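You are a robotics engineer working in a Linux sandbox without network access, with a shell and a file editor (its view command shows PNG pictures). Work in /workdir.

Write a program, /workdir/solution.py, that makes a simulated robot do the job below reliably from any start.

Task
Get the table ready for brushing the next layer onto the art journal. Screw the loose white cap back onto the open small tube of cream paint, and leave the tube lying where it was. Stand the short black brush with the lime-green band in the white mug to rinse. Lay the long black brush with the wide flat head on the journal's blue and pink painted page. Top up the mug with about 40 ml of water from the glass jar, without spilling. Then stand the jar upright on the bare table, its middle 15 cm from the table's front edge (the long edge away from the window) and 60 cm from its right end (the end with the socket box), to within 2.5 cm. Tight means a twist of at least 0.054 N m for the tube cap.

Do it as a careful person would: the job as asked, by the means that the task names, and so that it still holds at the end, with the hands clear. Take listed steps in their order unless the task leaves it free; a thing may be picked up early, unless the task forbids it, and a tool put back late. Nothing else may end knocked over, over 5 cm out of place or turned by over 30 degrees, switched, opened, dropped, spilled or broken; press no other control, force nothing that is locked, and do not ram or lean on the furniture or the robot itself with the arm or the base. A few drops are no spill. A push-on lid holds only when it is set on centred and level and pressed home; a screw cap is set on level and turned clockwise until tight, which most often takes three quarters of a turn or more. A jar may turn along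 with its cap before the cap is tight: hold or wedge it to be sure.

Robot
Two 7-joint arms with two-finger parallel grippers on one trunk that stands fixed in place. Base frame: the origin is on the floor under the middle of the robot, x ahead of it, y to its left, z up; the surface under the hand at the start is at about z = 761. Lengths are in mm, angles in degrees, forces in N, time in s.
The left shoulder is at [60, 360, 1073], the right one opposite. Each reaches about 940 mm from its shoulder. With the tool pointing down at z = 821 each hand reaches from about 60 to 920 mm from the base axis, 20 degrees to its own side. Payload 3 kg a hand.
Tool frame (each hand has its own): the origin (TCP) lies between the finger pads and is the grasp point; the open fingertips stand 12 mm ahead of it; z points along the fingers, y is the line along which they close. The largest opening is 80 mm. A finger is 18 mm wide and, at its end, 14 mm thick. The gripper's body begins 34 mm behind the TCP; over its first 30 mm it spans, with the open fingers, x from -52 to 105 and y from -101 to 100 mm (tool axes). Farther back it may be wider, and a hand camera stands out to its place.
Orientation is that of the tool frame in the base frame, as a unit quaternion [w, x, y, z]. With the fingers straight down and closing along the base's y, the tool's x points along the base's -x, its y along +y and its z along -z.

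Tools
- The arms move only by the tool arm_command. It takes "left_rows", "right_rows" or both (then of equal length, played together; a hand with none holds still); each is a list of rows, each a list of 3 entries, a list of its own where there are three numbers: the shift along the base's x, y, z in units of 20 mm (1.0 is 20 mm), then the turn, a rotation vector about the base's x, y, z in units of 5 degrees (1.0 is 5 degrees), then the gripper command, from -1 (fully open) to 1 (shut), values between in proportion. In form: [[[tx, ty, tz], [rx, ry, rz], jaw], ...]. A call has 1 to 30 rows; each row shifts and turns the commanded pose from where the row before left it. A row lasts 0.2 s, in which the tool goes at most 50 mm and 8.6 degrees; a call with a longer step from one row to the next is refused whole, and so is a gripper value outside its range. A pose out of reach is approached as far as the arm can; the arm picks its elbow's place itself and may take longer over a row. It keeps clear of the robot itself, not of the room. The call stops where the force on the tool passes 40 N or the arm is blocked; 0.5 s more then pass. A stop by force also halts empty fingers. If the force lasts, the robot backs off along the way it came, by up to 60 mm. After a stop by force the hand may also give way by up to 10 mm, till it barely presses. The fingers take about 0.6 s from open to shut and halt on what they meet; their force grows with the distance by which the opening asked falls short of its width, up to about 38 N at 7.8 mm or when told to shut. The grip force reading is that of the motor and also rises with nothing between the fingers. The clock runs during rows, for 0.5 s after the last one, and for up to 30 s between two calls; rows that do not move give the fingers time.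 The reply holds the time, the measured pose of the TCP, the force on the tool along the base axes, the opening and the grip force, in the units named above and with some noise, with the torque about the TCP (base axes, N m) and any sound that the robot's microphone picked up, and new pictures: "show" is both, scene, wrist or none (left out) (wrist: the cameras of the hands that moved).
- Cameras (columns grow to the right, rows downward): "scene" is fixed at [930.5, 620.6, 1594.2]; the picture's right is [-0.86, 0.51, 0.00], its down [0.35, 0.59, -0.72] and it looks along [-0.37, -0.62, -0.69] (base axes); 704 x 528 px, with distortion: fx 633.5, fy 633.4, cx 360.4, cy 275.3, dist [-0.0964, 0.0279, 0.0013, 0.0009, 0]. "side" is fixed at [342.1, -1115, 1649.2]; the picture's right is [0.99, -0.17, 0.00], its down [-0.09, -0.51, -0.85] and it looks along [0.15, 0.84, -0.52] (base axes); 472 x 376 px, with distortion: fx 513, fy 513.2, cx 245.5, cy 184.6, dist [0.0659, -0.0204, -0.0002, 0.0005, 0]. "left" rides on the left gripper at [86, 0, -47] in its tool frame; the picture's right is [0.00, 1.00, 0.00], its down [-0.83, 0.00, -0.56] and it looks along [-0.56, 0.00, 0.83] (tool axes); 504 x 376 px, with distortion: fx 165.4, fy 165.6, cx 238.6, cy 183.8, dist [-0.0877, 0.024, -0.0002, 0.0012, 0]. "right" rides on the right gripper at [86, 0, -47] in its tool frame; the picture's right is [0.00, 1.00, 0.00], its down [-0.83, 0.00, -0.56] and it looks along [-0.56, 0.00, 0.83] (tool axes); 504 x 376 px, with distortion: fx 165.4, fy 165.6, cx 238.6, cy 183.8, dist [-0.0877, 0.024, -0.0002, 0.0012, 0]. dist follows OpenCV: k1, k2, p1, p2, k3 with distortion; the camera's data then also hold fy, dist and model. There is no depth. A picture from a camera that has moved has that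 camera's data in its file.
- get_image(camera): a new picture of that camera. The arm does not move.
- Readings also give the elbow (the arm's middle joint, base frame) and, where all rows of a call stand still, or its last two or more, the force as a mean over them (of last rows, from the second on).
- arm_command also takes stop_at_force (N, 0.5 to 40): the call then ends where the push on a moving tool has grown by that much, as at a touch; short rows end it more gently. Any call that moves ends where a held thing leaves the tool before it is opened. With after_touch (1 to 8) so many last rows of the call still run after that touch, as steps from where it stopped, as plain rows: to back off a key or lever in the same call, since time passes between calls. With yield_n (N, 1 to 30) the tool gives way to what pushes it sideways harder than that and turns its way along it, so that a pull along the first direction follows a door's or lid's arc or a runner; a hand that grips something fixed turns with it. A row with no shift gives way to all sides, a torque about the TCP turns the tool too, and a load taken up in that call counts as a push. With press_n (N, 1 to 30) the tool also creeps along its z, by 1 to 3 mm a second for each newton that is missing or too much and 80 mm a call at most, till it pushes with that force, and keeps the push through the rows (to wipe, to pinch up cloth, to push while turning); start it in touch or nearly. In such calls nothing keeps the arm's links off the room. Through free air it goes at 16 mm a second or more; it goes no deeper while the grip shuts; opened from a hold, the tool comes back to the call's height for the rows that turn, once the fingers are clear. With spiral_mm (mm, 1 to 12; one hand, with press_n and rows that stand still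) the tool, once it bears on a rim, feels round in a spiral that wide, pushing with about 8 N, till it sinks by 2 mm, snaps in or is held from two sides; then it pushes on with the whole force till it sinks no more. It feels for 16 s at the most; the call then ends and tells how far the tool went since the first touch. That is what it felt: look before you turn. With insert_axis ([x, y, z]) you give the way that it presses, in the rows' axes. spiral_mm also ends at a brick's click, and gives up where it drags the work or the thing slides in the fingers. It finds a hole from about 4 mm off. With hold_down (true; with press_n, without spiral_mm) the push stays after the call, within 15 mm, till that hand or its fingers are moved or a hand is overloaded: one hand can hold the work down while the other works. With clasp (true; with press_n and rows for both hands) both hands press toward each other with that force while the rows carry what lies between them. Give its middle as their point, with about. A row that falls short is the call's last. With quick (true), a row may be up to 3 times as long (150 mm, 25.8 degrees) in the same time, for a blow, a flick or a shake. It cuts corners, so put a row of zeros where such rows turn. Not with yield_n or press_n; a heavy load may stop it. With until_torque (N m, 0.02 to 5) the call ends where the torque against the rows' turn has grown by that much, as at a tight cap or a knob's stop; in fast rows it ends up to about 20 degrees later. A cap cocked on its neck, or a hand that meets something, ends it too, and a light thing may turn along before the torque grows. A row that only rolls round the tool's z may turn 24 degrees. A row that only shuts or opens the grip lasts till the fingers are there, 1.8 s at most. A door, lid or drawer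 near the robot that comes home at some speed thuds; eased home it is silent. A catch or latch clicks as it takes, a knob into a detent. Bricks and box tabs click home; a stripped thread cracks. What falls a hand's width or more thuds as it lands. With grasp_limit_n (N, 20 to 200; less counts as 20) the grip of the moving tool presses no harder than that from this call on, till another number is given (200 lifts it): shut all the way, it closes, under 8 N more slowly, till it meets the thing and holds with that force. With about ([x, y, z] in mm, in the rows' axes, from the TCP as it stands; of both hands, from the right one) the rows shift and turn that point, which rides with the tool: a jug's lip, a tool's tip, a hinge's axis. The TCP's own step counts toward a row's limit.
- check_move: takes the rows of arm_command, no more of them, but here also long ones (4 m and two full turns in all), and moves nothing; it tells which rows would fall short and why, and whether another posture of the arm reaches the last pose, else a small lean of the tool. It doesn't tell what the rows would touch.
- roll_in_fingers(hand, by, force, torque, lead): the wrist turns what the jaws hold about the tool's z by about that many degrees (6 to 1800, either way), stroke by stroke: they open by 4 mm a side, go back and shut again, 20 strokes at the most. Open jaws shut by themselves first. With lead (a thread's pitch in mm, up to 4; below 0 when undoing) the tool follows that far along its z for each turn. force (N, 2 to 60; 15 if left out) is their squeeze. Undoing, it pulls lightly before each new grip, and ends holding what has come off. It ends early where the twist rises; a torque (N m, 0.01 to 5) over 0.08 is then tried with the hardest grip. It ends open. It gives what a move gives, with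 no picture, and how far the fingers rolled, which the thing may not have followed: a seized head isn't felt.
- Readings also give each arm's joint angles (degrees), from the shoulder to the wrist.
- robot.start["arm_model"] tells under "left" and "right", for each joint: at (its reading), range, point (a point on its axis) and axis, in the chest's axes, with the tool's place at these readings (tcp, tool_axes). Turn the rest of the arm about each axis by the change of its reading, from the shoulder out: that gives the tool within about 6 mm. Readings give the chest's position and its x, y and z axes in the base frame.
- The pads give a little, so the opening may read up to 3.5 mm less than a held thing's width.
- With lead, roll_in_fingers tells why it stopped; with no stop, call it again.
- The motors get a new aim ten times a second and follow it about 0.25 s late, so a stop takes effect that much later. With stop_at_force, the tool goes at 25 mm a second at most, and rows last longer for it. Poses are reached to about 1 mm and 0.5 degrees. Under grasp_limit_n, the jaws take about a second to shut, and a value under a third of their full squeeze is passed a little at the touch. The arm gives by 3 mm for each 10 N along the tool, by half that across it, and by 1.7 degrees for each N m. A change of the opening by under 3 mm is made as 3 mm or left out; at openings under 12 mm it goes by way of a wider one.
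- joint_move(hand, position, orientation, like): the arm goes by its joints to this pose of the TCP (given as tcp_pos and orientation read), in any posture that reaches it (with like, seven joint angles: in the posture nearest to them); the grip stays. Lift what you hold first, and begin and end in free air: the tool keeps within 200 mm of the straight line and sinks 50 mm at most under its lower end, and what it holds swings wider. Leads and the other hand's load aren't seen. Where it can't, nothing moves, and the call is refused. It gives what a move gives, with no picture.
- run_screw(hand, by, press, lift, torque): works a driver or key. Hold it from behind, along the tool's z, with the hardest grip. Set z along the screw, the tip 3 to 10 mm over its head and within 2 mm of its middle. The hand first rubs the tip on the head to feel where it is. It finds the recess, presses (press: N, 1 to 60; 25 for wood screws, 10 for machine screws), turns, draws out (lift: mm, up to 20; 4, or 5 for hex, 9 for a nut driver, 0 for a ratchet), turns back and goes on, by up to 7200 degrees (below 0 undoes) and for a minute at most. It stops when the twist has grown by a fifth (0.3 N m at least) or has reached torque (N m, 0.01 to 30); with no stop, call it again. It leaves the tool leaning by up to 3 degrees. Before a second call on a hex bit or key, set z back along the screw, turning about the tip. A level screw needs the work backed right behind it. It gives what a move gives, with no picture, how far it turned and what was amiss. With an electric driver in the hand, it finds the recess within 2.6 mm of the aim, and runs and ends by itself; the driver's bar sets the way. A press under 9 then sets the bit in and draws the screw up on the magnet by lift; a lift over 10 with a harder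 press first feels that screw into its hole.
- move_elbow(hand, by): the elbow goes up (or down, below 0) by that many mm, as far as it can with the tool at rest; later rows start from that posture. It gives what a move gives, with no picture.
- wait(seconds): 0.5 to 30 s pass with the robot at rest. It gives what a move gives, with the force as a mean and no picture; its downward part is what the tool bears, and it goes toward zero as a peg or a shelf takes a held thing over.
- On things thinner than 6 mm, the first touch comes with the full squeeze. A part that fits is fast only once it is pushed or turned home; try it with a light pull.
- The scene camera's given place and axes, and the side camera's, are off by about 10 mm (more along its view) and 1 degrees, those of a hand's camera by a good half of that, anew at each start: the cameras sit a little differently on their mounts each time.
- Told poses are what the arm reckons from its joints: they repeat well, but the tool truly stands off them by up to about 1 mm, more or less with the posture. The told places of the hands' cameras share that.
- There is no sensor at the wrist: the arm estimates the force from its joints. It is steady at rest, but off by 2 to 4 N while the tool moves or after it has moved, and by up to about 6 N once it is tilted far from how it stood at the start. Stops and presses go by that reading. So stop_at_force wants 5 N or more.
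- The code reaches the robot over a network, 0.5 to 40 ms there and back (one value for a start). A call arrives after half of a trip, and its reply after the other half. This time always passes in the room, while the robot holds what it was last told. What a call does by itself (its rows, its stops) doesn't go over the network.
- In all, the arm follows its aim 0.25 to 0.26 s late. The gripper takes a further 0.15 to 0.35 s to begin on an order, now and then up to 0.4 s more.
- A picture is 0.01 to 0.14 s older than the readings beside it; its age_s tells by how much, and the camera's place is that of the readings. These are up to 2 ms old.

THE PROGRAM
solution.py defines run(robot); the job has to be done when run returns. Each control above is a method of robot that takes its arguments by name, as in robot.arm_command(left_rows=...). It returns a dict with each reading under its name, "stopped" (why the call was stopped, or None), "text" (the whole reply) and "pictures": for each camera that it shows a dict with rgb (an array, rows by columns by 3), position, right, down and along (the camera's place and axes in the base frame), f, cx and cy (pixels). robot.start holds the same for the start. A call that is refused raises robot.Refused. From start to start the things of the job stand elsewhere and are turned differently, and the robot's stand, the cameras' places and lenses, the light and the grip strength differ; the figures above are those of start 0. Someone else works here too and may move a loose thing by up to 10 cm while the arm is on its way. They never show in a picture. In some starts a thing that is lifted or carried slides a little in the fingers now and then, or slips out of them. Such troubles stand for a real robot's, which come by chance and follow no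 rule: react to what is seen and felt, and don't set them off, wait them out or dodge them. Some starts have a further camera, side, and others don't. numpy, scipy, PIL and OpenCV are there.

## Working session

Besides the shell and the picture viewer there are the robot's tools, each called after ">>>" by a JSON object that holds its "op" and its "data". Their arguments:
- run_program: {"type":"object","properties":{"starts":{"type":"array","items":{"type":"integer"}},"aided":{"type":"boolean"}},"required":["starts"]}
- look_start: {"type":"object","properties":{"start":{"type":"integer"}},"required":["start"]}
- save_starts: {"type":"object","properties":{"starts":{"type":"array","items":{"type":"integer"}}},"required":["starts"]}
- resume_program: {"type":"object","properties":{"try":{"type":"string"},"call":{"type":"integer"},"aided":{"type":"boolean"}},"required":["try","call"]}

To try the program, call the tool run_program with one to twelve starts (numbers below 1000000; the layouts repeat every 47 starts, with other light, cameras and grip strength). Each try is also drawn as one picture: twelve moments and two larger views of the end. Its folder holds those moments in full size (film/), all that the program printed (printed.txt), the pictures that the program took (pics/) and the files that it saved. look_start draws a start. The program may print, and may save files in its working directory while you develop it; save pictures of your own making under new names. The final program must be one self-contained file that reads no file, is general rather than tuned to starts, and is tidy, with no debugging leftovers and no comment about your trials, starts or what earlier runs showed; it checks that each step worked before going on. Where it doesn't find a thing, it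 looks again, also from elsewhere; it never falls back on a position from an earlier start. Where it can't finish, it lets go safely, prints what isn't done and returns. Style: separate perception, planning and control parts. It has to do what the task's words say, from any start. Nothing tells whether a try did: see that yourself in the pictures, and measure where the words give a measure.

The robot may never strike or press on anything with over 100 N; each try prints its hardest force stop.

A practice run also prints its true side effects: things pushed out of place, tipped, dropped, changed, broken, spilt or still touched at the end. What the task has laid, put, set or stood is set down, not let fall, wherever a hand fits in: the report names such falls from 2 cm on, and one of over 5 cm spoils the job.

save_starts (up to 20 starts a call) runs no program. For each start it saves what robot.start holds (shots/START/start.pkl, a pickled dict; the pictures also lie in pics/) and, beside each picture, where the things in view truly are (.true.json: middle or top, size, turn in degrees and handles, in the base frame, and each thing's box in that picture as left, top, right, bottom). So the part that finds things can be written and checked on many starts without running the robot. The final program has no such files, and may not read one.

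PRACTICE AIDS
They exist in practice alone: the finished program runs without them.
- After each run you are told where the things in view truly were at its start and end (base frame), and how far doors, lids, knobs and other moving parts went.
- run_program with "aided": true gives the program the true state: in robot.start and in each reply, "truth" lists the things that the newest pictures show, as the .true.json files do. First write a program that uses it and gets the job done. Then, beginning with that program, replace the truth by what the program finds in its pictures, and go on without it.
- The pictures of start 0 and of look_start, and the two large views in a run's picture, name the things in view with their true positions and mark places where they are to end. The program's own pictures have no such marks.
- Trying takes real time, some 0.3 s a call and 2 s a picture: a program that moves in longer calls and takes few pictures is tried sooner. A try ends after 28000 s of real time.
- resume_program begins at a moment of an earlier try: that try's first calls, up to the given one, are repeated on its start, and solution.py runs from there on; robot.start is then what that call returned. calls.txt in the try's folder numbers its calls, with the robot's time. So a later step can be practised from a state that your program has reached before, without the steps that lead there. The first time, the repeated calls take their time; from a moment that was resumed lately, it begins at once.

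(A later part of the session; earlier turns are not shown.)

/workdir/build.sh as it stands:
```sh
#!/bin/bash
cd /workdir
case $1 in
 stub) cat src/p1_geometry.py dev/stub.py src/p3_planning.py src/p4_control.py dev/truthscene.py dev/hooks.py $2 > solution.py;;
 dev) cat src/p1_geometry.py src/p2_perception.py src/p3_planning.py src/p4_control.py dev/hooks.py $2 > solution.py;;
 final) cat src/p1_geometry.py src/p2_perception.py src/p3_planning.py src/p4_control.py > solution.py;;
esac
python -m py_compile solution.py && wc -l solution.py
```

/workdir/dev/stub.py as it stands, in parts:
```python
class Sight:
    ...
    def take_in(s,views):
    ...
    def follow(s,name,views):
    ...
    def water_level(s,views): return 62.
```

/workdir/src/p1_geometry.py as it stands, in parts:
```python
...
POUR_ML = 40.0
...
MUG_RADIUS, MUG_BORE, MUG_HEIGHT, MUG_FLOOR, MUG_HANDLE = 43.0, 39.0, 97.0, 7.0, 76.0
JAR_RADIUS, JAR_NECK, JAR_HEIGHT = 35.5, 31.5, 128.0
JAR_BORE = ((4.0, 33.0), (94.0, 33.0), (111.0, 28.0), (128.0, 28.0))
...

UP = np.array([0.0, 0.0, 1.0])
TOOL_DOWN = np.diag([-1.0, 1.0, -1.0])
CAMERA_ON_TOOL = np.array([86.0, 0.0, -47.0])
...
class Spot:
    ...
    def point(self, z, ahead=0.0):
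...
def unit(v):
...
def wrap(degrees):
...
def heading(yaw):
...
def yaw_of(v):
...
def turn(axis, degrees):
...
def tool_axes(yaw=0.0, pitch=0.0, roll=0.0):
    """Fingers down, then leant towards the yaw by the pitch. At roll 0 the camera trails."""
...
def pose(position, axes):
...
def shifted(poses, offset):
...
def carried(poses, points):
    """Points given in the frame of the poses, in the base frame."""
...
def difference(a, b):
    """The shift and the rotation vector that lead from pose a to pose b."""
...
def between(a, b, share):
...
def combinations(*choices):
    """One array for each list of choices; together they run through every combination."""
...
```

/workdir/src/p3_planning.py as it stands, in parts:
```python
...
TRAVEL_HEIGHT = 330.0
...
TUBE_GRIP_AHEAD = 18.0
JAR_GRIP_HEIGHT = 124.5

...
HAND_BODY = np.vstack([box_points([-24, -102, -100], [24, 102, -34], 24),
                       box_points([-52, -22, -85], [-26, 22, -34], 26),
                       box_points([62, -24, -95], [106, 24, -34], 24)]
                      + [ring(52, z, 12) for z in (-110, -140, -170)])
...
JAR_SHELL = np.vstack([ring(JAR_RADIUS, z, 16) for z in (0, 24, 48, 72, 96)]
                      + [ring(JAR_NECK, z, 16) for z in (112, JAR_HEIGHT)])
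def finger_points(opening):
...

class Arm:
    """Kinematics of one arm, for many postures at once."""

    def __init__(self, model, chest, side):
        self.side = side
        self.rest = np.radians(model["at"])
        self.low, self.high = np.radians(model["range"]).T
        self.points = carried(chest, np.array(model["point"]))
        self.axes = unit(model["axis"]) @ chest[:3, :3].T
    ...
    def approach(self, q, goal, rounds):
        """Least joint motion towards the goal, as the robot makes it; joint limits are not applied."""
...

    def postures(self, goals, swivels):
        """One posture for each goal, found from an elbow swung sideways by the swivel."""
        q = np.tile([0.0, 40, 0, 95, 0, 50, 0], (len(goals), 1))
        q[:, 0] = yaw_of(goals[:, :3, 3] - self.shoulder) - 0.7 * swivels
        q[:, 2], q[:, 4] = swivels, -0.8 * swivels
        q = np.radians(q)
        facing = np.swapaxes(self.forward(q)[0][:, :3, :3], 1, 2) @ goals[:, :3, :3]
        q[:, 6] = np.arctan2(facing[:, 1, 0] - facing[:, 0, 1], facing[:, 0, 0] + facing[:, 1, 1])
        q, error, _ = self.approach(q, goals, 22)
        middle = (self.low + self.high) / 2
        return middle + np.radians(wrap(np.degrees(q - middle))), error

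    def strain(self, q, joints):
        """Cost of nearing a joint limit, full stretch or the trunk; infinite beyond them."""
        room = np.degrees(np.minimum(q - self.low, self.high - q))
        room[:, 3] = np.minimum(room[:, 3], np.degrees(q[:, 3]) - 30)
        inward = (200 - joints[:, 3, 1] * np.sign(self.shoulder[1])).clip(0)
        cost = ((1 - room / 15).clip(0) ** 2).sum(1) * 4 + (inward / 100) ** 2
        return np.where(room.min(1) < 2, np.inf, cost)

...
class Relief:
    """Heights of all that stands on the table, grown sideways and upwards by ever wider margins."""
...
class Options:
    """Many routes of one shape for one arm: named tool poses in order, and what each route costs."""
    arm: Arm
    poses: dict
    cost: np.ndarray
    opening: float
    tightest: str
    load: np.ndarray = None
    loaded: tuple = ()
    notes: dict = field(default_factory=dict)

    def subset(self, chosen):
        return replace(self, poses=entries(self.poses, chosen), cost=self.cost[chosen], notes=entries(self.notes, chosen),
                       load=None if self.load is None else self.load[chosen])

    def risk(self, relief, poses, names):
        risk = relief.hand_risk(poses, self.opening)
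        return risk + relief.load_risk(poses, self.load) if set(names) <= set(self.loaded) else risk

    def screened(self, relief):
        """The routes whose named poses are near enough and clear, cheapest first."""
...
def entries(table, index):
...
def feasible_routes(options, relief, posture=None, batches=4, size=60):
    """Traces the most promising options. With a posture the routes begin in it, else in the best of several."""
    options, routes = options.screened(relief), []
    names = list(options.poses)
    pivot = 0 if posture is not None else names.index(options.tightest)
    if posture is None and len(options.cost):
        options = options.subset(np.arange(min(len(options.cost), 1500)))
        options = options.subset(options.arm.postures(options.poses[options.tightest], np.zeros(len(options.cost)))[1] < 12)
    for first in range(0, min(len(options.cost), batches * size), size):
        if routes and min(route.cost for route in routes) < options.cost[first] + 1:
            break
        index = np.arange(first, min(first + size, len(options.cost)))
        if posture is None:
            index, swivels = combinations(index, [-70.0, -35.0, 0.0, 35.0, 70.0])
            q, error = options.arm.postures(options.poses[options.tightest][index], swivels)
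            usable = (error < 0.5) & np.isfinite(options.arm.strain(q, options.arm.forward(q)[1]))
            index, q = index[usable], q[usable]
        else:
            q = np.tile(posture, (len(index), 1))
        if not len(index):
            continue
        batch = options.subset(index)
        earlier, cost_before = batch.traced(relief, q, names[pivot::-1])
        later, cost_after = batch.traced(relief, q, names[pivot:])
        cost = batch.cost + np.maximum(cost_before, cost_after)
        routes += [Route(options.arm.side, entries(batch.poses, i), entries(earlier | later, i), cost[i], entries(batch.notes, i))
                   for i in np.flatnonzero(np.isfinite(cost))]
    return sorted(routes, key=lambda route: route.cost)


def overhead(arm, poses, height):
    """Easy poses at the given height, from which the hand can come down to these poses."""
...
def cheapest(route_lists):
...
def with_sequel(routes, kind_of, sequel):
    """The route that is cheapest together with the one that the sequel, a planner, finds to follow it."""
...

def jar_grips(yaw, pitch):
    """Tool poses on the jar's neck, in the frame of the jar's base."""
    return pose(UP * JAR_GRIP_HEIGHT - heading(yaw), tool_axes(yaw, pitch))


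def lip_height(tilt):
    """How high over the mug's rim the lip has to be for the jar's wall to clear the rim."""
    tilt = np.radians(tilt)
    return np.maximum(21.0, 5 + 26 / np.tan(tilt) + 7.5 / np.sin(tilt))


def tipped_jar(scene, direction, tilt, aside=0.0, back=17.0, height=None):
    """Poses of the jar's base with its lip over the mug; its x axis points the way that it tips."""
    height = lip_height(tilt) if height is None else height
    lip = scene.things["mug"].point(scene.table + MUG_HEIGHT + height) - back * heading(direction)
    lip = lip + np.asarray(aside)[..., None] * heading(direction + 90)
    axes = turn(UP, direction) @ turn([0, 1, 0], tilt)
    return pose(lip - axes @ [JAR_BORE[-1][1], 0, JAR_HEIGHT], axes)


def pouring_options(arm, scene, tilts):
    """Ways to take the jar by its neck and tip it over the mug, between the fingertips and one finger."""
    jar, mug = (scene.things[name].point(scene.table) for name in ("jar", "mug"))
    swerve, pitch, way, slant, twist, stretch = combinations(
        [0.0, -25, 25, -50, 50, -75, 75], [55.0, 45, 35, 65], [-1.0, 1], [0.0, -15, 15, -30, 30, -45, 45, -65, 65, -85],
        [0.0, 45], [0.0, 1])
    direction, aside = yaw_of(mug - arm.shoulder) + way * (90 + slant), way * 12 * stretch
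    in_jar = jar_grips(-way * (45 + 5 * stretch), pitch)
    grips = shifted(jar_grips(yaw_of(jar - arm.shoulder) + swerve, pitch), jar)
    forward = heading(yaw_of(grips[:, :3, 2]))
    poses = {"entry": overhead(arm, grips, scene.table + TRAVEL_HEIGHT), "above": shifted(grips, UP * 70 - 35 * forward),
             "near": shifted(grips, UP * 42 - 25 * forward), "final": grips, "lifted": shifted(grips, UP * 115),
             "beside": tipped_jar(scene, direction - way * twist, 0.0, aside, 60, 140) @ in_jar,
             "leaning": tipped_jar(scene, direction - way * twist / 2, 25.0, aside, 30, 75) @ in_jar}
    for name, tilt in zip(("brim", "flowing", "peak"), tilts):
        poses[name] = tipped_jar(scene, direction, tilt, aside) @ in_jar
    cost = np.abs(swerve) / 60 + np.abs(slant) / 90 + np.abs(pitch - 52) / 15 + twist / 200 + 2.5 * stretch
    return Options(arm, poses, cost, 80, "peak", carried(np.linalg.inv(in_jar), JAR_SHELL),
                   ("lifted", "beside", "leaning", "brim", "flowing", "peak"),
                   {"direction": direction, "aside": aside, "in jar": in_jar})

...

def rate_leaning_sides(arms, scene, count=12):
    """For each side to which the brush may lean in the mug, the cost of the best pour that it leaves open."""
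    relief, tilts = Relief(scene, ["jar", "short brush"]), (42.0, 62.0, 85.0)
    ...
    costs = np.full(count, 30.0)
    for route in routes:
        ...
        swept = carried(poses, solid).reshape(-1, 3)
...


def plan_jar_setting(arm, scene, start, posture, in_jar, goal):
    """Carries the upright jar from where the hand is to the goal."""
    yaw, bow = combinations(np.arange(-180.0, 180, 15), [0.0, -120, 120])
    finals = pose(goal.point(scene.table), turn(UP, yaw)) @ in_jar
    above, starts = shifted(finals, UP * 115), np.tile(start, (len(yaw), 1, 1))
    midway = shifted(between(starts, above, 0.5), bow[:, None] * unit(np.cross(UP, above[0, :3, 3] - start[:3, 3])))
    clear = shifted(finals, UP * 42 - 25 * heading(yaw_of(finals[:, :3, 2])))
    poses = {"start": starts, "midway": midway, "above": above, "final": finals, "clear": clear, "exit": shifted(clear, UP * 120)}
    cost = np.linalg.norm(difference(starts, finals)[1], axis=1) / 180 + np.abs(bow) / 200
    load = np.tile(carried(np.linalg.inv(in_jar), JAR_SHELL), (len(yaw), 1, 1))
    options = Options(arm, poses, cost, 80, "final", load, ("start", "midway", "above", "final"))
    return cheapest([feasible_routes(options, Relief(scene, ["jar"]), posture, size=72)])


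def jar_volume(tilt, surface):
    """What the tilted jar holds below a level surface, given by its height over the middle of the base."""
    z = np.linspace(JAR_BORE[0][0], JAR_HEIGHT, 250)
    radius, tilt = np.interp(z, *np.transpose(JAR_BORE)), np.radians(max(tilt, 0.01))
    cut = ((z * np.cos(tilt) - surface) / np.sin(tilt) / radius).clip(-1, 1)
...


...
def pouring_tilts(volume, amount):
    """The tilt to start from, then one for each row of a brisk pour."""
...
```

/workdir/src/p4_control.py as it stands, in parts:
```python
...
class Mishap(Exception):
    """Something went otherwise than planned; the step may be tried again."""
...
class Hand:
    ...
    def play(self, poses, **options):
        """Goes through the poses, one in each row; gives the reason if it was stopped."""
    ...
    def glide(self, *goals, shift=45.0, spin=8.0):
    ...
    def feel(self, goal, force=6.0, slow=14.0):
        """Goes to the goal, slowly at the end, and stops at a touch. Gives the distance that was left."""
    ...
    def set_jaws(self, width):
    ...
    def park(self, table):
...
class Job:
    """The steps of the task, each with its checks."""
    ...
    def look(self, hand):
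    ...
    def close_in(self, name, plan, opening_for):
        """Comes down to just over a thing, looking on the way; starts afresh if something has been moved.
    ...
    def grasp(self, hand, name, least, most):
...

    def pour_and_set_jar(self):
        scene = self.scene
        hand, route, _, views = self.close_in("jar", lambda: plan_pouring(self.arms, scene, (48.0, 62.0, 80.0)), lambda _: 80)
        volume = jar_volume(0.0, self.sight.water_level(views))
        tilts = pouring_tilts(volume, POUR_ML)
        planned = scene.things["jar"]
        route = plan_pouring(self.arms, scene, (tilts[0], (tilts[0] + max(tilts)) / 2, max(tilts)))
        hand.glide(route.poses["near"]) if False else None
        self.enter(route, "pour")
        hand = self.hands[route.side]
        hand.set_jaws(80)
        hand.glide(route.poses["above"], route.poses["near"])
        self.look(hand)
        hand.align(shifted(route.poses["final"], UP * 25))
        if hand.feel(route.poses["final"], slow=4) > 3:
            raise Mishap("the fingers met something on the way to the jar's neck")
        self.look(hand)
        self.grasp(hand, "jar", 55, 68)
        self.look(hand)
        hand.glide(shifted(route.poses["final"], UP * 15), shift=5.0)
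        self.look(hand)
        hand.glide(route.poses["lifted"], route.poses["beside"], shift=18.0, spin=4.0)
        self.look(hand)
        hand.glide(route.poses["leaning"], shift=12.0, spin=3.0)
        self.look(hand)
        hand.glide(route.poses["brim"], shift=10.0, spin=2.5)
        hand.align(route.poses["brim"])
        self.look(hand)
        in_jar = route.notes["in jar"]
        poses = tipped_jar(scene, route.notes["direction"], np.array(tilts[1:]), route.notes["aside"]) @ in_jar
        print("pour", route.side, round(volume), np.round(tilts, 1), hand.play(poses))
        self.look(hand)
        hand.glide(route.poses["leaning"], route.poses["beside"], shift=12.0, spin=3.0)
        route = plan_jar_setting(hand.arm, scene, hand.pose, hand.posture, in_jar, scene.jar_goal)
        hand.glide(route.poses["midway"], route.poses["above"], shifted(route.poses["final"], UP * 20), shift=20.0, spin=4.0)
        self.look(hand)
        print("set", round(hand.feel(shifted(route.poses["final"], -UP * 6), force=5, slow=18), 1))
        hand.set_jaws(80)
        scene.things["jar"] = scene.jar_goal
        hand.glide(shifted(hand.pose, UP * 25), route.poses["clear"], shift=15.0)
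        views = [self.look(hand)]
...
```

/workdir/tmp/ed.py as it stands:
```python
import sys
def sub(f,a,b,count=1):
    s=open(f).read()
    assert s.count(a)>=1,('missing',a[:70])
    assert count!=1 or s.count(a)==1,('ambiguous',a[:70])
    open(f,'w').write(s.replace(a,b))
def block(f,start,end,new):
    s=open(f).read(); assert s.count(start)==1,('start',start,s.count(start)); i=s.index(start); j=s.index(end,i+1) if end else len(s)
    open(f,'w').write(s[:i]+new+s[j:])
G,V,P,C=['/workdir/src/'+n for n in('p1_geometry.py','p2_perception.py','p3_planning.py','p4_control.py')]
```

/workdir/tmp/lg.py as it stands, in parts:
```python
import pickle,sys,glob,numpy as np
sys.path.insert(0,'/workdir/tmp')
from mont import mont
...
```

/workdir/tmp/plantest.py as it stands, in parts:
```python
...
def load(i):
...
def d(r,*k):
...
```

View /workdir/runs/013_start2/film.png

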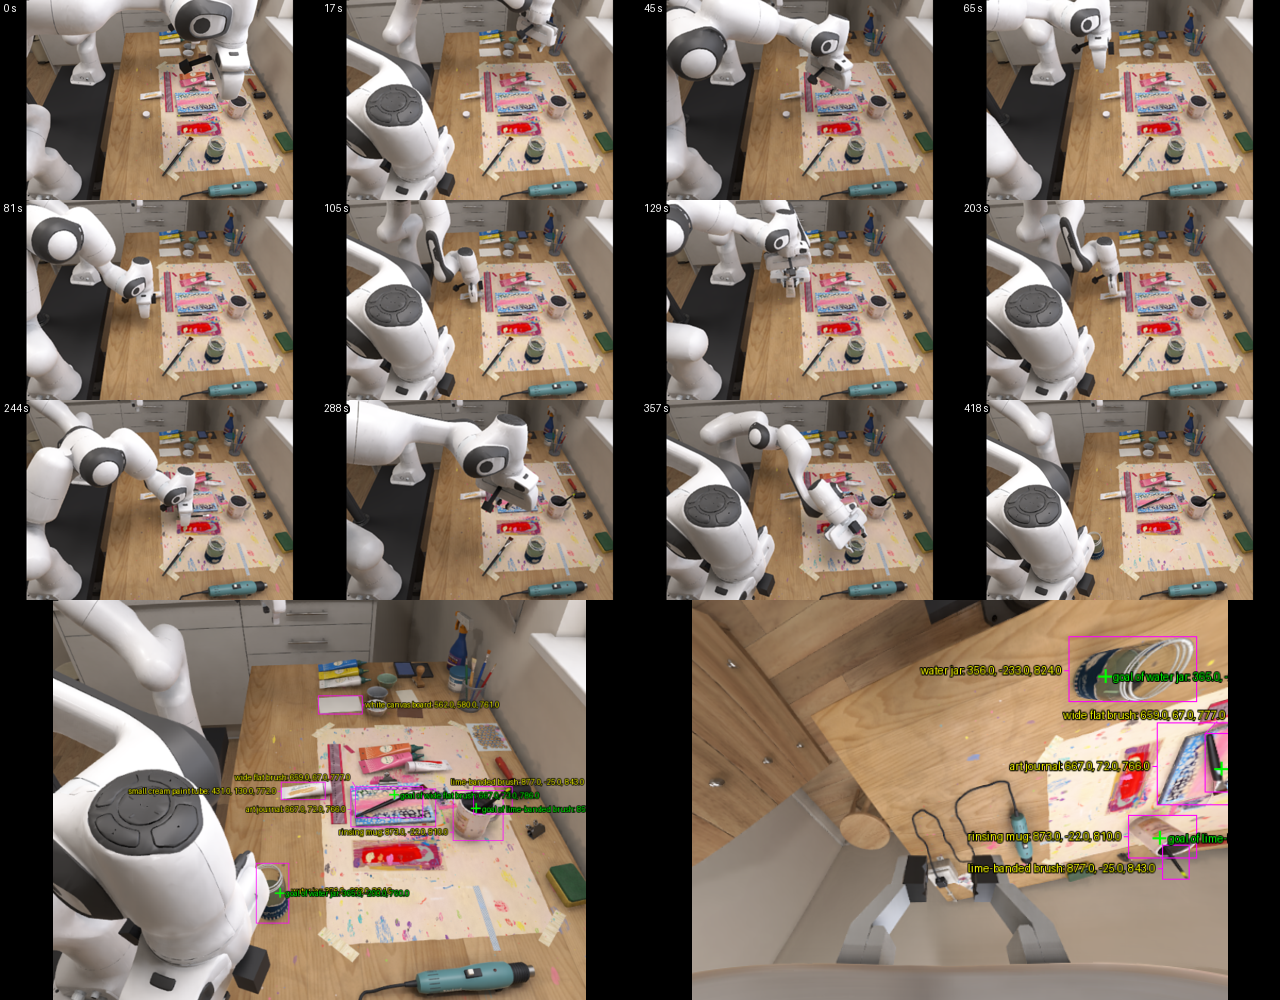

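```bash
cd /workdir; cp src/p3_planning.py tmp/p3_neck.py; cat > tmp/e.py <<'EOF'
import sys; sys.path.insert(0,'/workdir/tmp')
from ed import *
block(P,'def jar_grips','def rate_leaning_sides','''def jar_grips(yaw, pitch):
    """Tool poses on the jar's body with the camera on top, in the frame of the jar's base."""
    short = 4.0 + (90 - pitch) / 7
    return pose(UP * JAR_GRIP_HEIGHT - np.asarray(short)[..., None] * heading(yaw), tool_axes(yaw, pitch, 180))


def tipped_jar(scene, direction, tilt, in_jar, aside, back=14.0, least=20.0):
    """Tool poses that hold the jar's lip over the mug, as low as hand and jar can go.

    The jar's x axis points the way that it tips; in_jar is the tool's pose in the jar's frame.
    """
    lean = turn([0, 1, 0], tilt)
    offset = np.stack(np.broadcast_arrays(-back, aside, 0.0), -1)
    tipped = pose(offset - lean @ [JAR_BORE[-1][1], 0, JAR_HEIGHT], lean)
    height = least
    for points in (carried(tipped, JAR_SHELL), carried(tipped @ in_jar, POURING_HAND)):
        over_mug = np.linalg.norm(points[..., :2], axis=-1) < MUG_RADIUS + 6
        height = np.maximum(height, 7 - np.where(over_mug, points[..., 2], np.inf).min(-1))
    return pose(scene.things["mug"].point(scene.table + MUG_HEIGHT + height), turn(UP, direction)) @ tipped @ in_jar


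def pouring_options(arm, scene, tilts):
    """Ways to take the jar from the side and tip it over the mug by rolling the hand."""
    jar, mug = (scene.things[name].point(scene.table) for name in ("jar", "mug"))
    pitch, way, slant, oblique, aside = combinations(
        [76.0, 83, 90], [-1.0, 1], [0.0, -15, 15, -30, 30, -45, 45, -60, 60, -75, 75], [0.0, 15, 30], [0.0, 14])
    direction = yaw_of(mug - arm.shoulder) + slant + way * (90 - oblique)
    in_jar, sideways = jar_grips(-way * (90 - oblique), pitch), way * aside
    poses = {"beside": tipped_jar(scene, direction, 0 * pitch, in_jar, sideways, 60, JAR_HEIGHT + 12),
             "leaning": tipped_jar(scene, direction, 0 * pitch + 25, in_jar, sideways, 30, 75)}
    for name, tilt in zip(("brim", "flowing", "peak"), tilts):
        poses[name] = tipped_jar(scene, direction, 0 * pitch + tilt, in_jar, sideways)
    lip = carried(poses["flowing"] @ np.linalg.inv(in_jar), np.array([[JAR_BORE[-1][1], 0, JAR_HEIGHT]]))[:, 0, 2] - scene.table - MUG_HEIGHT
    cost = np.abs(slant) / 90 + oblique / 60 + aside / 20 + (lip - 20) / 15
    index, swerve = combinations(np.arange(len(cost)), [0.0, -20, 20, -40, 40, -60, 60])
    grips = shifted(jar_grips(yaw_of(jar - arm.shoulder) + swerve, pitch[index]), jar)
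    forward = heading(yaw_of(grips[:, :3, 2]))
    near = shifted(grips, UP * 15 - 50 * forward)
    poses = {"entry": overhead(arm, near, scene.table + TRAVEL_HEIGHT), "above": shifted(near, UP * 60 - 15 * forward),
             "near": near, "final": grips, "lifted": shifted(grips, UP * 115)} | entries(poses, index)
    return Options(arm, poses, cost[index] + np.abs(swerve) / 60, 80, "peak", carried(np.linalg.inv(in_jar), JAR_SHELL)[index],
                   ("lifted", "beside", "leaning", "brim", "flowing", "peak"),
                   entries({"direction": direction, "aside": sideways, "in jar": in_jar, "lip": lip, "p": np.stack([pitch, way, slant, oblique], -1)}, index))


def plan_pouring(arms, scene, tilts):
    relief = Relief(scene, ["jar"])
    routes = [route for arm in arms.values()
              for route in feasible_routes(pouring_options(arm, scene, tilts), relief, batches=6, size=120)]
    return with_sequel(routes, lambda route: (route.side, *np.degrees(route.postures["beside"]) // 20),
                       lambda route: plan_jar_setting(arms[route.side], scene, route.poses["beside"], route.postures["beside"],
                                                      route.notes["in jar"], scene.jar_goal))


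''')
sub(P,'JAR_GRIP_HEIGHT = 124.5','JAR_GRIP_HEIGHT = 84.0')
sub(P,'class Arm:','POURING_HAND = np.vstack([HAND_BODY, finger_points(2 * JAR_RADIUS)])\n\n\nclass Arm:')
sub(P,'''    clear = shifted(finals, UP * 42 - 25 * heading(yaw_of(finals[:, :3, 2])))''','''    clear = shifted(finals, UP * 15 - 50 * heading(yaw_of(finals[:, :3, 2])))''')
# posture seeds
block(P,'    def postures(self','    def strain','''    def postures(self, goals, swivels=0.0, twists=0.0):
        """One posture for each goal, found from an elbow swung sideways by the swivel and a twisted forearm."""
        q = np.tile([0.0, 40, 0, 95, 0, 50, 0], (len(goals), 1))
        q[:, 0] = yaw_of(goals[:, :3, 3] - self.shoulder) - 0.7 * swivels
        q[:, 2], q[:, 4] = swivels, twists - 0.8 * swivels
        q = np.radians(q)
        facing = np.swapaxes(self.forward(q)[0][:, :3, :3], 1, 2) @ goals[:, :3, :3]
        q[:, 6] = np.arctan2(facing[:, 1, 0] - facing[:, 0, 1], facing[:, 0, 0] + facing[:, 1, 1])
        q, error, _ = self.approach(q, goals, 22)
        middle = (self.low + self.high) / 2
        return middle + np.radians(wrap(np.degrees(q - middle))), error

''')
sub(P,'''            index, swivels = combinations(index, [-70.0, -35.0, 0.0, 35.0, 70.0])
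            q, error = options.arm.postures(options.poses[options.tightest][index], swivels)''','''            index, swivels, twists = combinations(index, [-70.0, -35.0, 0.0, 35.0, 70.0], options.twists)
            q, error = options.arm.postures(options.poses[options.tightest][index], swivels, twists)''')
sub(P,'''    notes: dict = field(default_factory=dict)

    def subset''','''    notes: dict = field(default_factory=dict)
    twists: tuple = (0.0,)

    def subset''')
sub(P,'''oblique], -1)}, index))''','''oblique], -1)}, index), (0.0, 180.0))''')
EOF
python tmp/e.py; export OMP_NUM_THREADS=1 OPENBLAS_NUM_THREADS=1; cat > tmp/t1.py <<'EOF'
exec(open('/workdir/tmp/plantest.py').read().split("if __name__")[0])
np.set_printoptions(suppress=True,linewidth=200)
for i in map(int,sys.argv[1:]):
    sc,arms=load(i); sc.things.pop('short brush'); sc.things.pop('long brush'); t0=time.time()
    rel=Relief(sc,['jar']); o=[]
    for a in arms.values():
        op=pouring_options(a,sc,(48.,62.,80.)); n=len(op.screened(rel).cost)
        R=feasible_routes(op,rel,batches=6,size=120); o.append(f'{n} {len(R)} '+(d(R[0],'p','aside','lip') if R else ''))
    p=plan_pouring(arms,sc,(48.,62.,80.))
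    print(i,*o,'=>',d(p,'p','aside','lip'),np.degrees(p.postures['final']).round() if p else '',round(time.time()-t0),flush=True)
EOF
python tmp/t1.py 0 1 2 3 4 5 6 7 > tmp/o1 & python tmp/t1.py 11 12 18 20 29 30 31 33 > tmp/o2; wait; cat tmp/o1 tmp/o2
```

```text
0 339 155 l c3.2 p76 [76  1 30 30] 14 29 248 30 r c3.1 p90 [ 90   1 -15  30] 0 44 => r c3.9 p90 [ 90   1 -15  30] 0 44 [  44.   73.  -32.   61. -128.   35.  -11.] 6
1 0 0  769 57 r c3.5 p90 [90  1 15 30] 0 44 => r c3.8 p90 [90  1 15 30] 0 44 [ 15.  57. -13.  87. 156.  59.  24.] 5
2 1180 31 l c2.8 p76 [76 -1 15 30] -14 29 1688 26 r c2.8 p76 [ 76  -1 -15  30] -14 29 => l c3.2 p76 [76 -1 15 30] -14 29 [  40.   70.   11.   55. -137.   31.  -45.] 8
3 0 0  696 27 r c3.2 p76 [76  1 30 30] 14 29 => r c3.5 p76 [76  1 30 30] 14 29 [ 21.  67. -14.  62. 141.  34.  42.] 4
4 959 80 l c2.8 p76 [76 -1 15 30] -14 29 749 88 r c2.8 p76 [ 76   1 -15  30] 14 29 => l c3.1 p76 [76 -1 15 30] -14 29 [  42.   47.    4.   96. -146.   44.  -23.] 7
5 188 131 l c3.5 p90 [90  1 15 30] 14 40 198 31 r c3.5 p90 [ 90   1 -15  30] 14 40 => l c3.9 p90 [90  1 15 30] 14 40 [  27.   73.    8.   55. -150.   45.  -31.] 5
6 750 152 l c3.4 p90 [90  1 15 30] 0 44 1946 26 r c2.8 p76 [ 76  -1 -15  30] -14 29 => r c3.1 p76 [ 76  -1 -15  30] -14 29 [  -8.   32.   23.  130. -153.   63.  -20.] 9
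7 0 0  116 57 r c3.1 p90 [90  1 15 30] 0 44 => r c3.4 p90 [90  1 15 30] 0 44 [ 16.  81.  -8.  40. 146.  38.  36.] 2
11 0 0  784 68 r c2.8 p76 [ 76  -1 -15  30] -14 29 => r c3.2 p76 [ 76  -1 -15  30] -14 29 [   8.   46.    3.   98. -147.   45.  -22.] 5
12 0 0  1302 42 r c2.9 p76 [ 76   1 -30  30] 14 29 => r c3.2 p76 [ 76   1 -30  30] 14 29 [  26.   50.  -19.   93. -141.   36.  -11.] 5
18 0 0  1112 86 r c3.0 p76 [76  1 30 30] 14 29 => r c3.2 p76 [76  1 30 30] 14 29 [ 23.  57. -18.  82. 147.  43.  36.] 6
20 364 79 l c2.8 p76 [76 -1 15 30] -14 29 189 47 r c3.5 p90 [ 90   1 -15  30] 14 40 => l c3.2 p76 [76 -1 15 30] -14 29 [  39.   68.  -12.   57. -127.   25.  -33.] 5
29 84 20 l c11.3 p76 [76 -1 15 30] -14 29 1224 96 r c3.3 p90 [90  1 30 30] 0 44 => r c3.6 p90 [90  1 30 30] 0 44 [-17.  60.  34.  91. 137.  47.  -1.] 8
30 0 0  171 0  => NONE  5
31 0 0  626 92 r c3.1 p90 [ 90   1 -15  30] 0 44 => r c4.0 p90 [ 90   1 -15  30] 0 44 [  60.   50.  -43.  123. -137.   58.   13.] 4
33 0 0  1016 43 r c3.3 p90 [90  1 30 30] 0 44 => r c3.5 p90 [90  1 30 30] 0 44 [ 19.  60. -10.  80. 154.  56.  24.] 3
```

```bash
cd /workdir; cat > tmp/e.py <<'EOF'
import sys; sys.path.insert(0,'/workdir/tmp')
from ed import *
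block(P,'def pouring_options','def rate_leaning_sides','''def pouring_options(arm, scene, tilts):
    """Ways to take the jar from the side and tip it over the mug by rolling the hand."""
    jar, mug = (scene.things[name].point(scene.table) for name in ("jar", "mug"))
    pitch, way, slant, oblique, aside = combinations(
        [76.0, 83, 90], [-1.0, 1], [0.0, -15, 15, -30, 30, -45, 45, -60, 60, -75, 75], [0.0, 15, 30], [0.0, 12])
    direction = yaw_of(mug - arm.shoulder) + slant + way * (90 - oblique)
    in_jar, sideways = jar_grips(-way * (90 - oblique), pitch), way * aside
    tipped = {"leaning": tipped_jar(scene, direction, 0 * pitch + 20, in_jar, sideways, 40, 70)}
    for name, tilt in zip(("brim", "flowing", "peak"), tilts):
        tipped[name] = tipped_jar(scene, direction, 0 * pitch + tilt, in_jar, sideways)
    fall = carried(tipped["flowing"] @ np.linalg.inv(in_jar), JAR_LIP[None])[:, 0, 2] - scene.table - MUG_HEIGHT
    cost = np.abs(slant) / 90 + oblique / 60 + aside / 20 + (fall - 20) / 15
    index, swerve, lift = combinations(np.arange(len(cost)), [0.0, -20, 20, -40, 40, -60, 60, -85, 85], JAR_LIFTS)
    grips = shifted(jar_grips(yaw_of(jar - arm.shoulder) + swerve, pitch[index]), jar)
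    forward, lifts = heading(yaw_of(grips[:, :3, 2])), lift[:, None] * UP
    near = shifted(grips, UP * 15 - 52 * forward)
    beside = pose(mug - 120 * heading(direction), turn(UP, direction)) @ in_jar
    poses = {"entry": overhead(arm, near, scene.table + TRAVEL_HEIGHT), "above": shifted(near, UP * 60 - 10 * forward),
             "near": near, "final": grips, "lifted": shifted(grips, lifts), "beside": shifted(beside[index], lifts)}
    return Options(arm, poses | entries(tipped, index), cost[index] + np.abs(swerve) / 60 + lift / 100, 80, "peak",
                   carried(np.linalg.inv(in_jar), JAR_SHELL)[index], ("lifted", "beside", *tipped),
                   entries({"direction": direction, "aside": sideways, "in jar": in_jar, "lip": fall, "p": np.stack([pitch, way, slant, oblique], -1)}, index) | {"lift": lift},
                   (0.0, 180.0))


def plan_pouring(arms, scene, tilts):
    relief = Relief(scene, ["jar"])
    routes = [route for arm in arms.values()
              for route in feasible_routes(pouring_options(arm, scene, tilts), relief, batches=8, size=120)]
    return with_sequel(routes, lambda route: (route.side, *np.degrees(route.postures["beside"]) // 20),
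                       lambda route: plan_jar_setting(arms[route.side], scene, route.poses["beside"], route.postures["beside"],
                                                      route.notes["in jar"], scene.jar_goal))


''')
block(P,'def plan_jar_setting','def jar_volume','''def plan_jar_setting(arm, scene, start, posture, in_jar, goal):
    """Carries the jar from where the hand is to the goal, upright and as low as it can."""
    yaw, bow, lift = combinations(np.arange(-180.0, 180, 15), [0.0, -120, 120], JAR_LIFTS)
    jar = start @ np.linalg.inv(in_jar)
    level = pose(jar[:3, 3] * [1, 1, 0] + UP * (scene.table + lift)[:, None], turn(UP, yaw_of(jar[:3, 0]))) @ in_jar
    finals = pose(goal.point(scene.table), turn(UP, yaw)) @ in_jar
    above = shifted(finals, UP * lift[:, None])
    midway = shifted(between(level, above, 0.5), bow[:, None] * unit(np.cross(UP, goal.point(0.0) - jar[:3, 3])))
    clear = shifted(finals, UP * 15 - 52 * heading(yaw_of(finals[:, :3, 2])))
    poses = {"start": np.tile(start, (len(yaw), 1, 1)), "level": level, "midway": midway, "above": above, "final": finals,
             "clear": clear, "exit": shifted(clear, UP * 60), "away": shifted(clear, UP * 140)}
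    cost = np.linalg.norm(difference(level, finals)[1], axis=1) / 180 + np.abs(bow) / 200 + lift / 100
    load = np.tile(carried(np.linalg.inv(in_jar), JAR_SHELL), (len(yaw), 1, 1))
    options = Options(arm, poses, cost, 80, "final", load, ("level", "midway", "above", "final"))
    return cheapest([feasible_routes(options, Relief(scene, ["jar"]), posture, size=72)])


''')
sub(P,'JAR_GRIP_HEIGHT = 84.0','JAR_GRIP_HEIGHT, JAR_LIFTS = 84.0, (34.0, 115.0)')
sub(P,'offset - lean @ [JAR_BORE[-1][1], 0, JAR_HEIGHT]','offset - lean @ JAR_LIP')
sub(G,'UP = np.array([0.0, 0.0, 1.0])','UP = np.array([0.0, 0.0, 1.0])\nJAR_LIP = np.array([JAR_BORE[-1][1], 0.0, JAR_HEIGHT])')
block(C,'    def pour_and_set_jar','def run','''    def pour_and_set_jar(self):
        scene = self.scene
        hand, route, _, views = self.close_in("jar", lambda: plan_pouring(self.arms, scene, (48.0, 62.0, 80.0)), lambda _: 80)
        hand.glide(between(route.poses["near"], route.poses["final"], 0.4))
        self.look(hand)
        if hand.feel(route.poses["final"], slow=4) > 3:
            raise Mishap("the fingers met something on the way round the jar")
        self.look(hand)
        self.grasp(hand, "jar", 64, 76)
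        volume = jar_volume(0.0, self.sight.water_level([self.look(hand)]))
        tilts = pouring_tilts(volume, POUR_ML)
        hand.glide(route.poses["lifted"], shift=10.0)
        self.look(hand)
        hand.glide(route.poses["beside"], shift=18.0, spin=4.0)
        self.look(hand)
        hand.glide(route.poses["leaning"], shift=12.0, spin=3.0)
        self.look(hand)
        in_jar = route.notes["in jar"]
        poses = tipped_jar(scene, route.notes["direction"], np.array(tilts), in_jar, route.notes["aside"])
        hand.glide(poses[0], shift=10.0, spin=2.5)
        self.look(hand)
        print("pour", route.side, route.notes["p"], route.notes["aside"], route.notes["lift"], round(volume), np.round(tilts[0], 1), hand.play(poses[1:]))
        self.look(hand)
        hand.glide(route.poses["leaning"], route.poses["beside"], shift=12.0, spin=3.0)
        self.look(hand)
        route = plan_jar_setting(hand.arm, scene, hand.pose, hand.posture, in_jar, scene.jar_goal)
        hand.glide(route.poses["level"], route.poses["midway"], route.poses["above"], shifted(route.poses["final"], UP * 20), shift=20.0, spin=4.0)
        self.look(hand)
        print("set", round(hand.feel(shifted(route.poses["final"], -UP * 6), force=5, slow=18), 1))
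        self.look(hand)
        hand.set_jaws(80)
        scene.things["jar"] = scene.jar_goal
        hand.glide(route.poses["clear"], shift=12.0)
        views = [self.look(hand)]
        hand.glide(route.poses["exit"])
        views.append(self.look(hand))
        hand.glide(route.poses["away"])
        self.sight.follow("jar", views)


''')
EOF
python tmp/e.py; export OMP_NUM_THREADS=1 OPENBLAS_NUM_THREADS=1; cat > tmp/t1.py <<'EOF'
exec(open('/workdir/tmp/plantest.py').read().split("if __name__")[0])
np.set_printoptions(suppress=True,linewidth=200)
for i in map(int,sys.argv[1:]):
    sc,arms=load(i); sc.things.pop('short brush'); sc.things['long brush']=replace(sc.things['page'],yaw=27.); t0=time.time()
    p=plan_pouring(arms,sc,(48.,62.,80.))
    print(i,d(p,'p','aside','lip','lift'),round(time.time()-t0),flush=True,end=' | ')
EOF
python tmp/t1.py $(seq 0 16) > tmp/o1 & python tmp/t1.py $(seq 17 33) > tmp/o2; wait; cat tmp/o1 tmp/o2
cat > tmp/x1.py <<'EOF'

def _run(robot):
    job=Job(robot)
    job.hands['right'].park(761.); h=job.hands['left']; h.glide(pose([600,50,1080],tool_axes(0,0))); job.look(h)
    job.sight.take_in(None)
    job.pour_and_set_jar()
EOF
./build.sh stub tmp/x1.py
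```

```text
0 r c4.6 p90 [ 90   1 -15  30] 0 44 34 3 | 1 r c4.4 p90 [90  1 15 30] 0 44 34 3 | 2 r c4.4 p90 [ 90   1 -30  30] 0 44 34 7 | 3 r c4.2 p90 [90  1 15 30] 0 44 34 2 | 4 r c4.2 p90 [ 90  -1 -15  30] 0 44 34 6 | 5 l c4.5 p90 [90  1 15 30] 12 40 34 3 | 6 l c4.9 p90 [90  1 15 30] 0 44 34 6 | 7 r c4.1 p90 [90  1 15 30] 0 44 34 2 | 8 r c4.6 p76 [ 76  -1 -15  30] -12 29 34 3 | 9 r c4.2 p90 [90  1 30 30] 0 44 34 2 | 10 r c4.7 p76 [76  1 15 30] 12 29 34 3 | 11 r c4.4 p90 [ 90   1 -30  30] 0 44 34 2 | 12 r c4.2 p90 [ 90   1 -30  30] 0 44 34 3 | 13 r c4.7 p90 [ 90   1 -45  30] 0 44 34 3 | 14 r c4.2 p90 [90  1 15 30] 0 44 34 2 | 15 r c4.7 p76 [ 76   1 -30  30] 12 29 34 5 | 16 r c4.2 p90 [ 90   1 -30  30] 0 44 34 4 | 17 r c4.6 p90 [90  1 30 30] 0 44 34 2 | 18 r c4.2 p90 [90  1 30 30] 0 44 34 3 | 19 r c4.3 p90 [90  1 30 30] 0 44 34 2 | 20 l c4.5 p90 [90  1 15 30] 12 40 34 3 | 21 r c4.3 p90 [ 90   1 -30  30] 0 44 34 5 | 22 r c4.3 p90 [ 90   1 -30  30] 0 44 34 4 | 23 r c4.8 p76 [76  1 15 30] 12 29 34 5 | 24 r c4.1 p90 [90  1 15 30] 0 44 34 2 | 25 r c4.4 p90 [90  1 15 30] 0 44 34 2 | 26 r c4.2 p90 [ 90   1 -30  30] 0 44 34 4 | 27 r c4.3 p90 [90  1 30 30] 0 44 34 2 | 28 r c4.2 p90 [90  1 30 30] 0 44 34 2 | 29 r c4.6 p90 [90  1 30 30] 0 44 34 3 | 30 NONE 4 | 31 r c4.4 p90 [ 90   1 -15  30] 0 44 34 2 | 32 r c4.7 p76 [ 76   1 -30  30] 12 29 34 4 | 33 r c4.2 p90 [90  1 30 30] 0 44 34 2 | 1228 solution.py
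```

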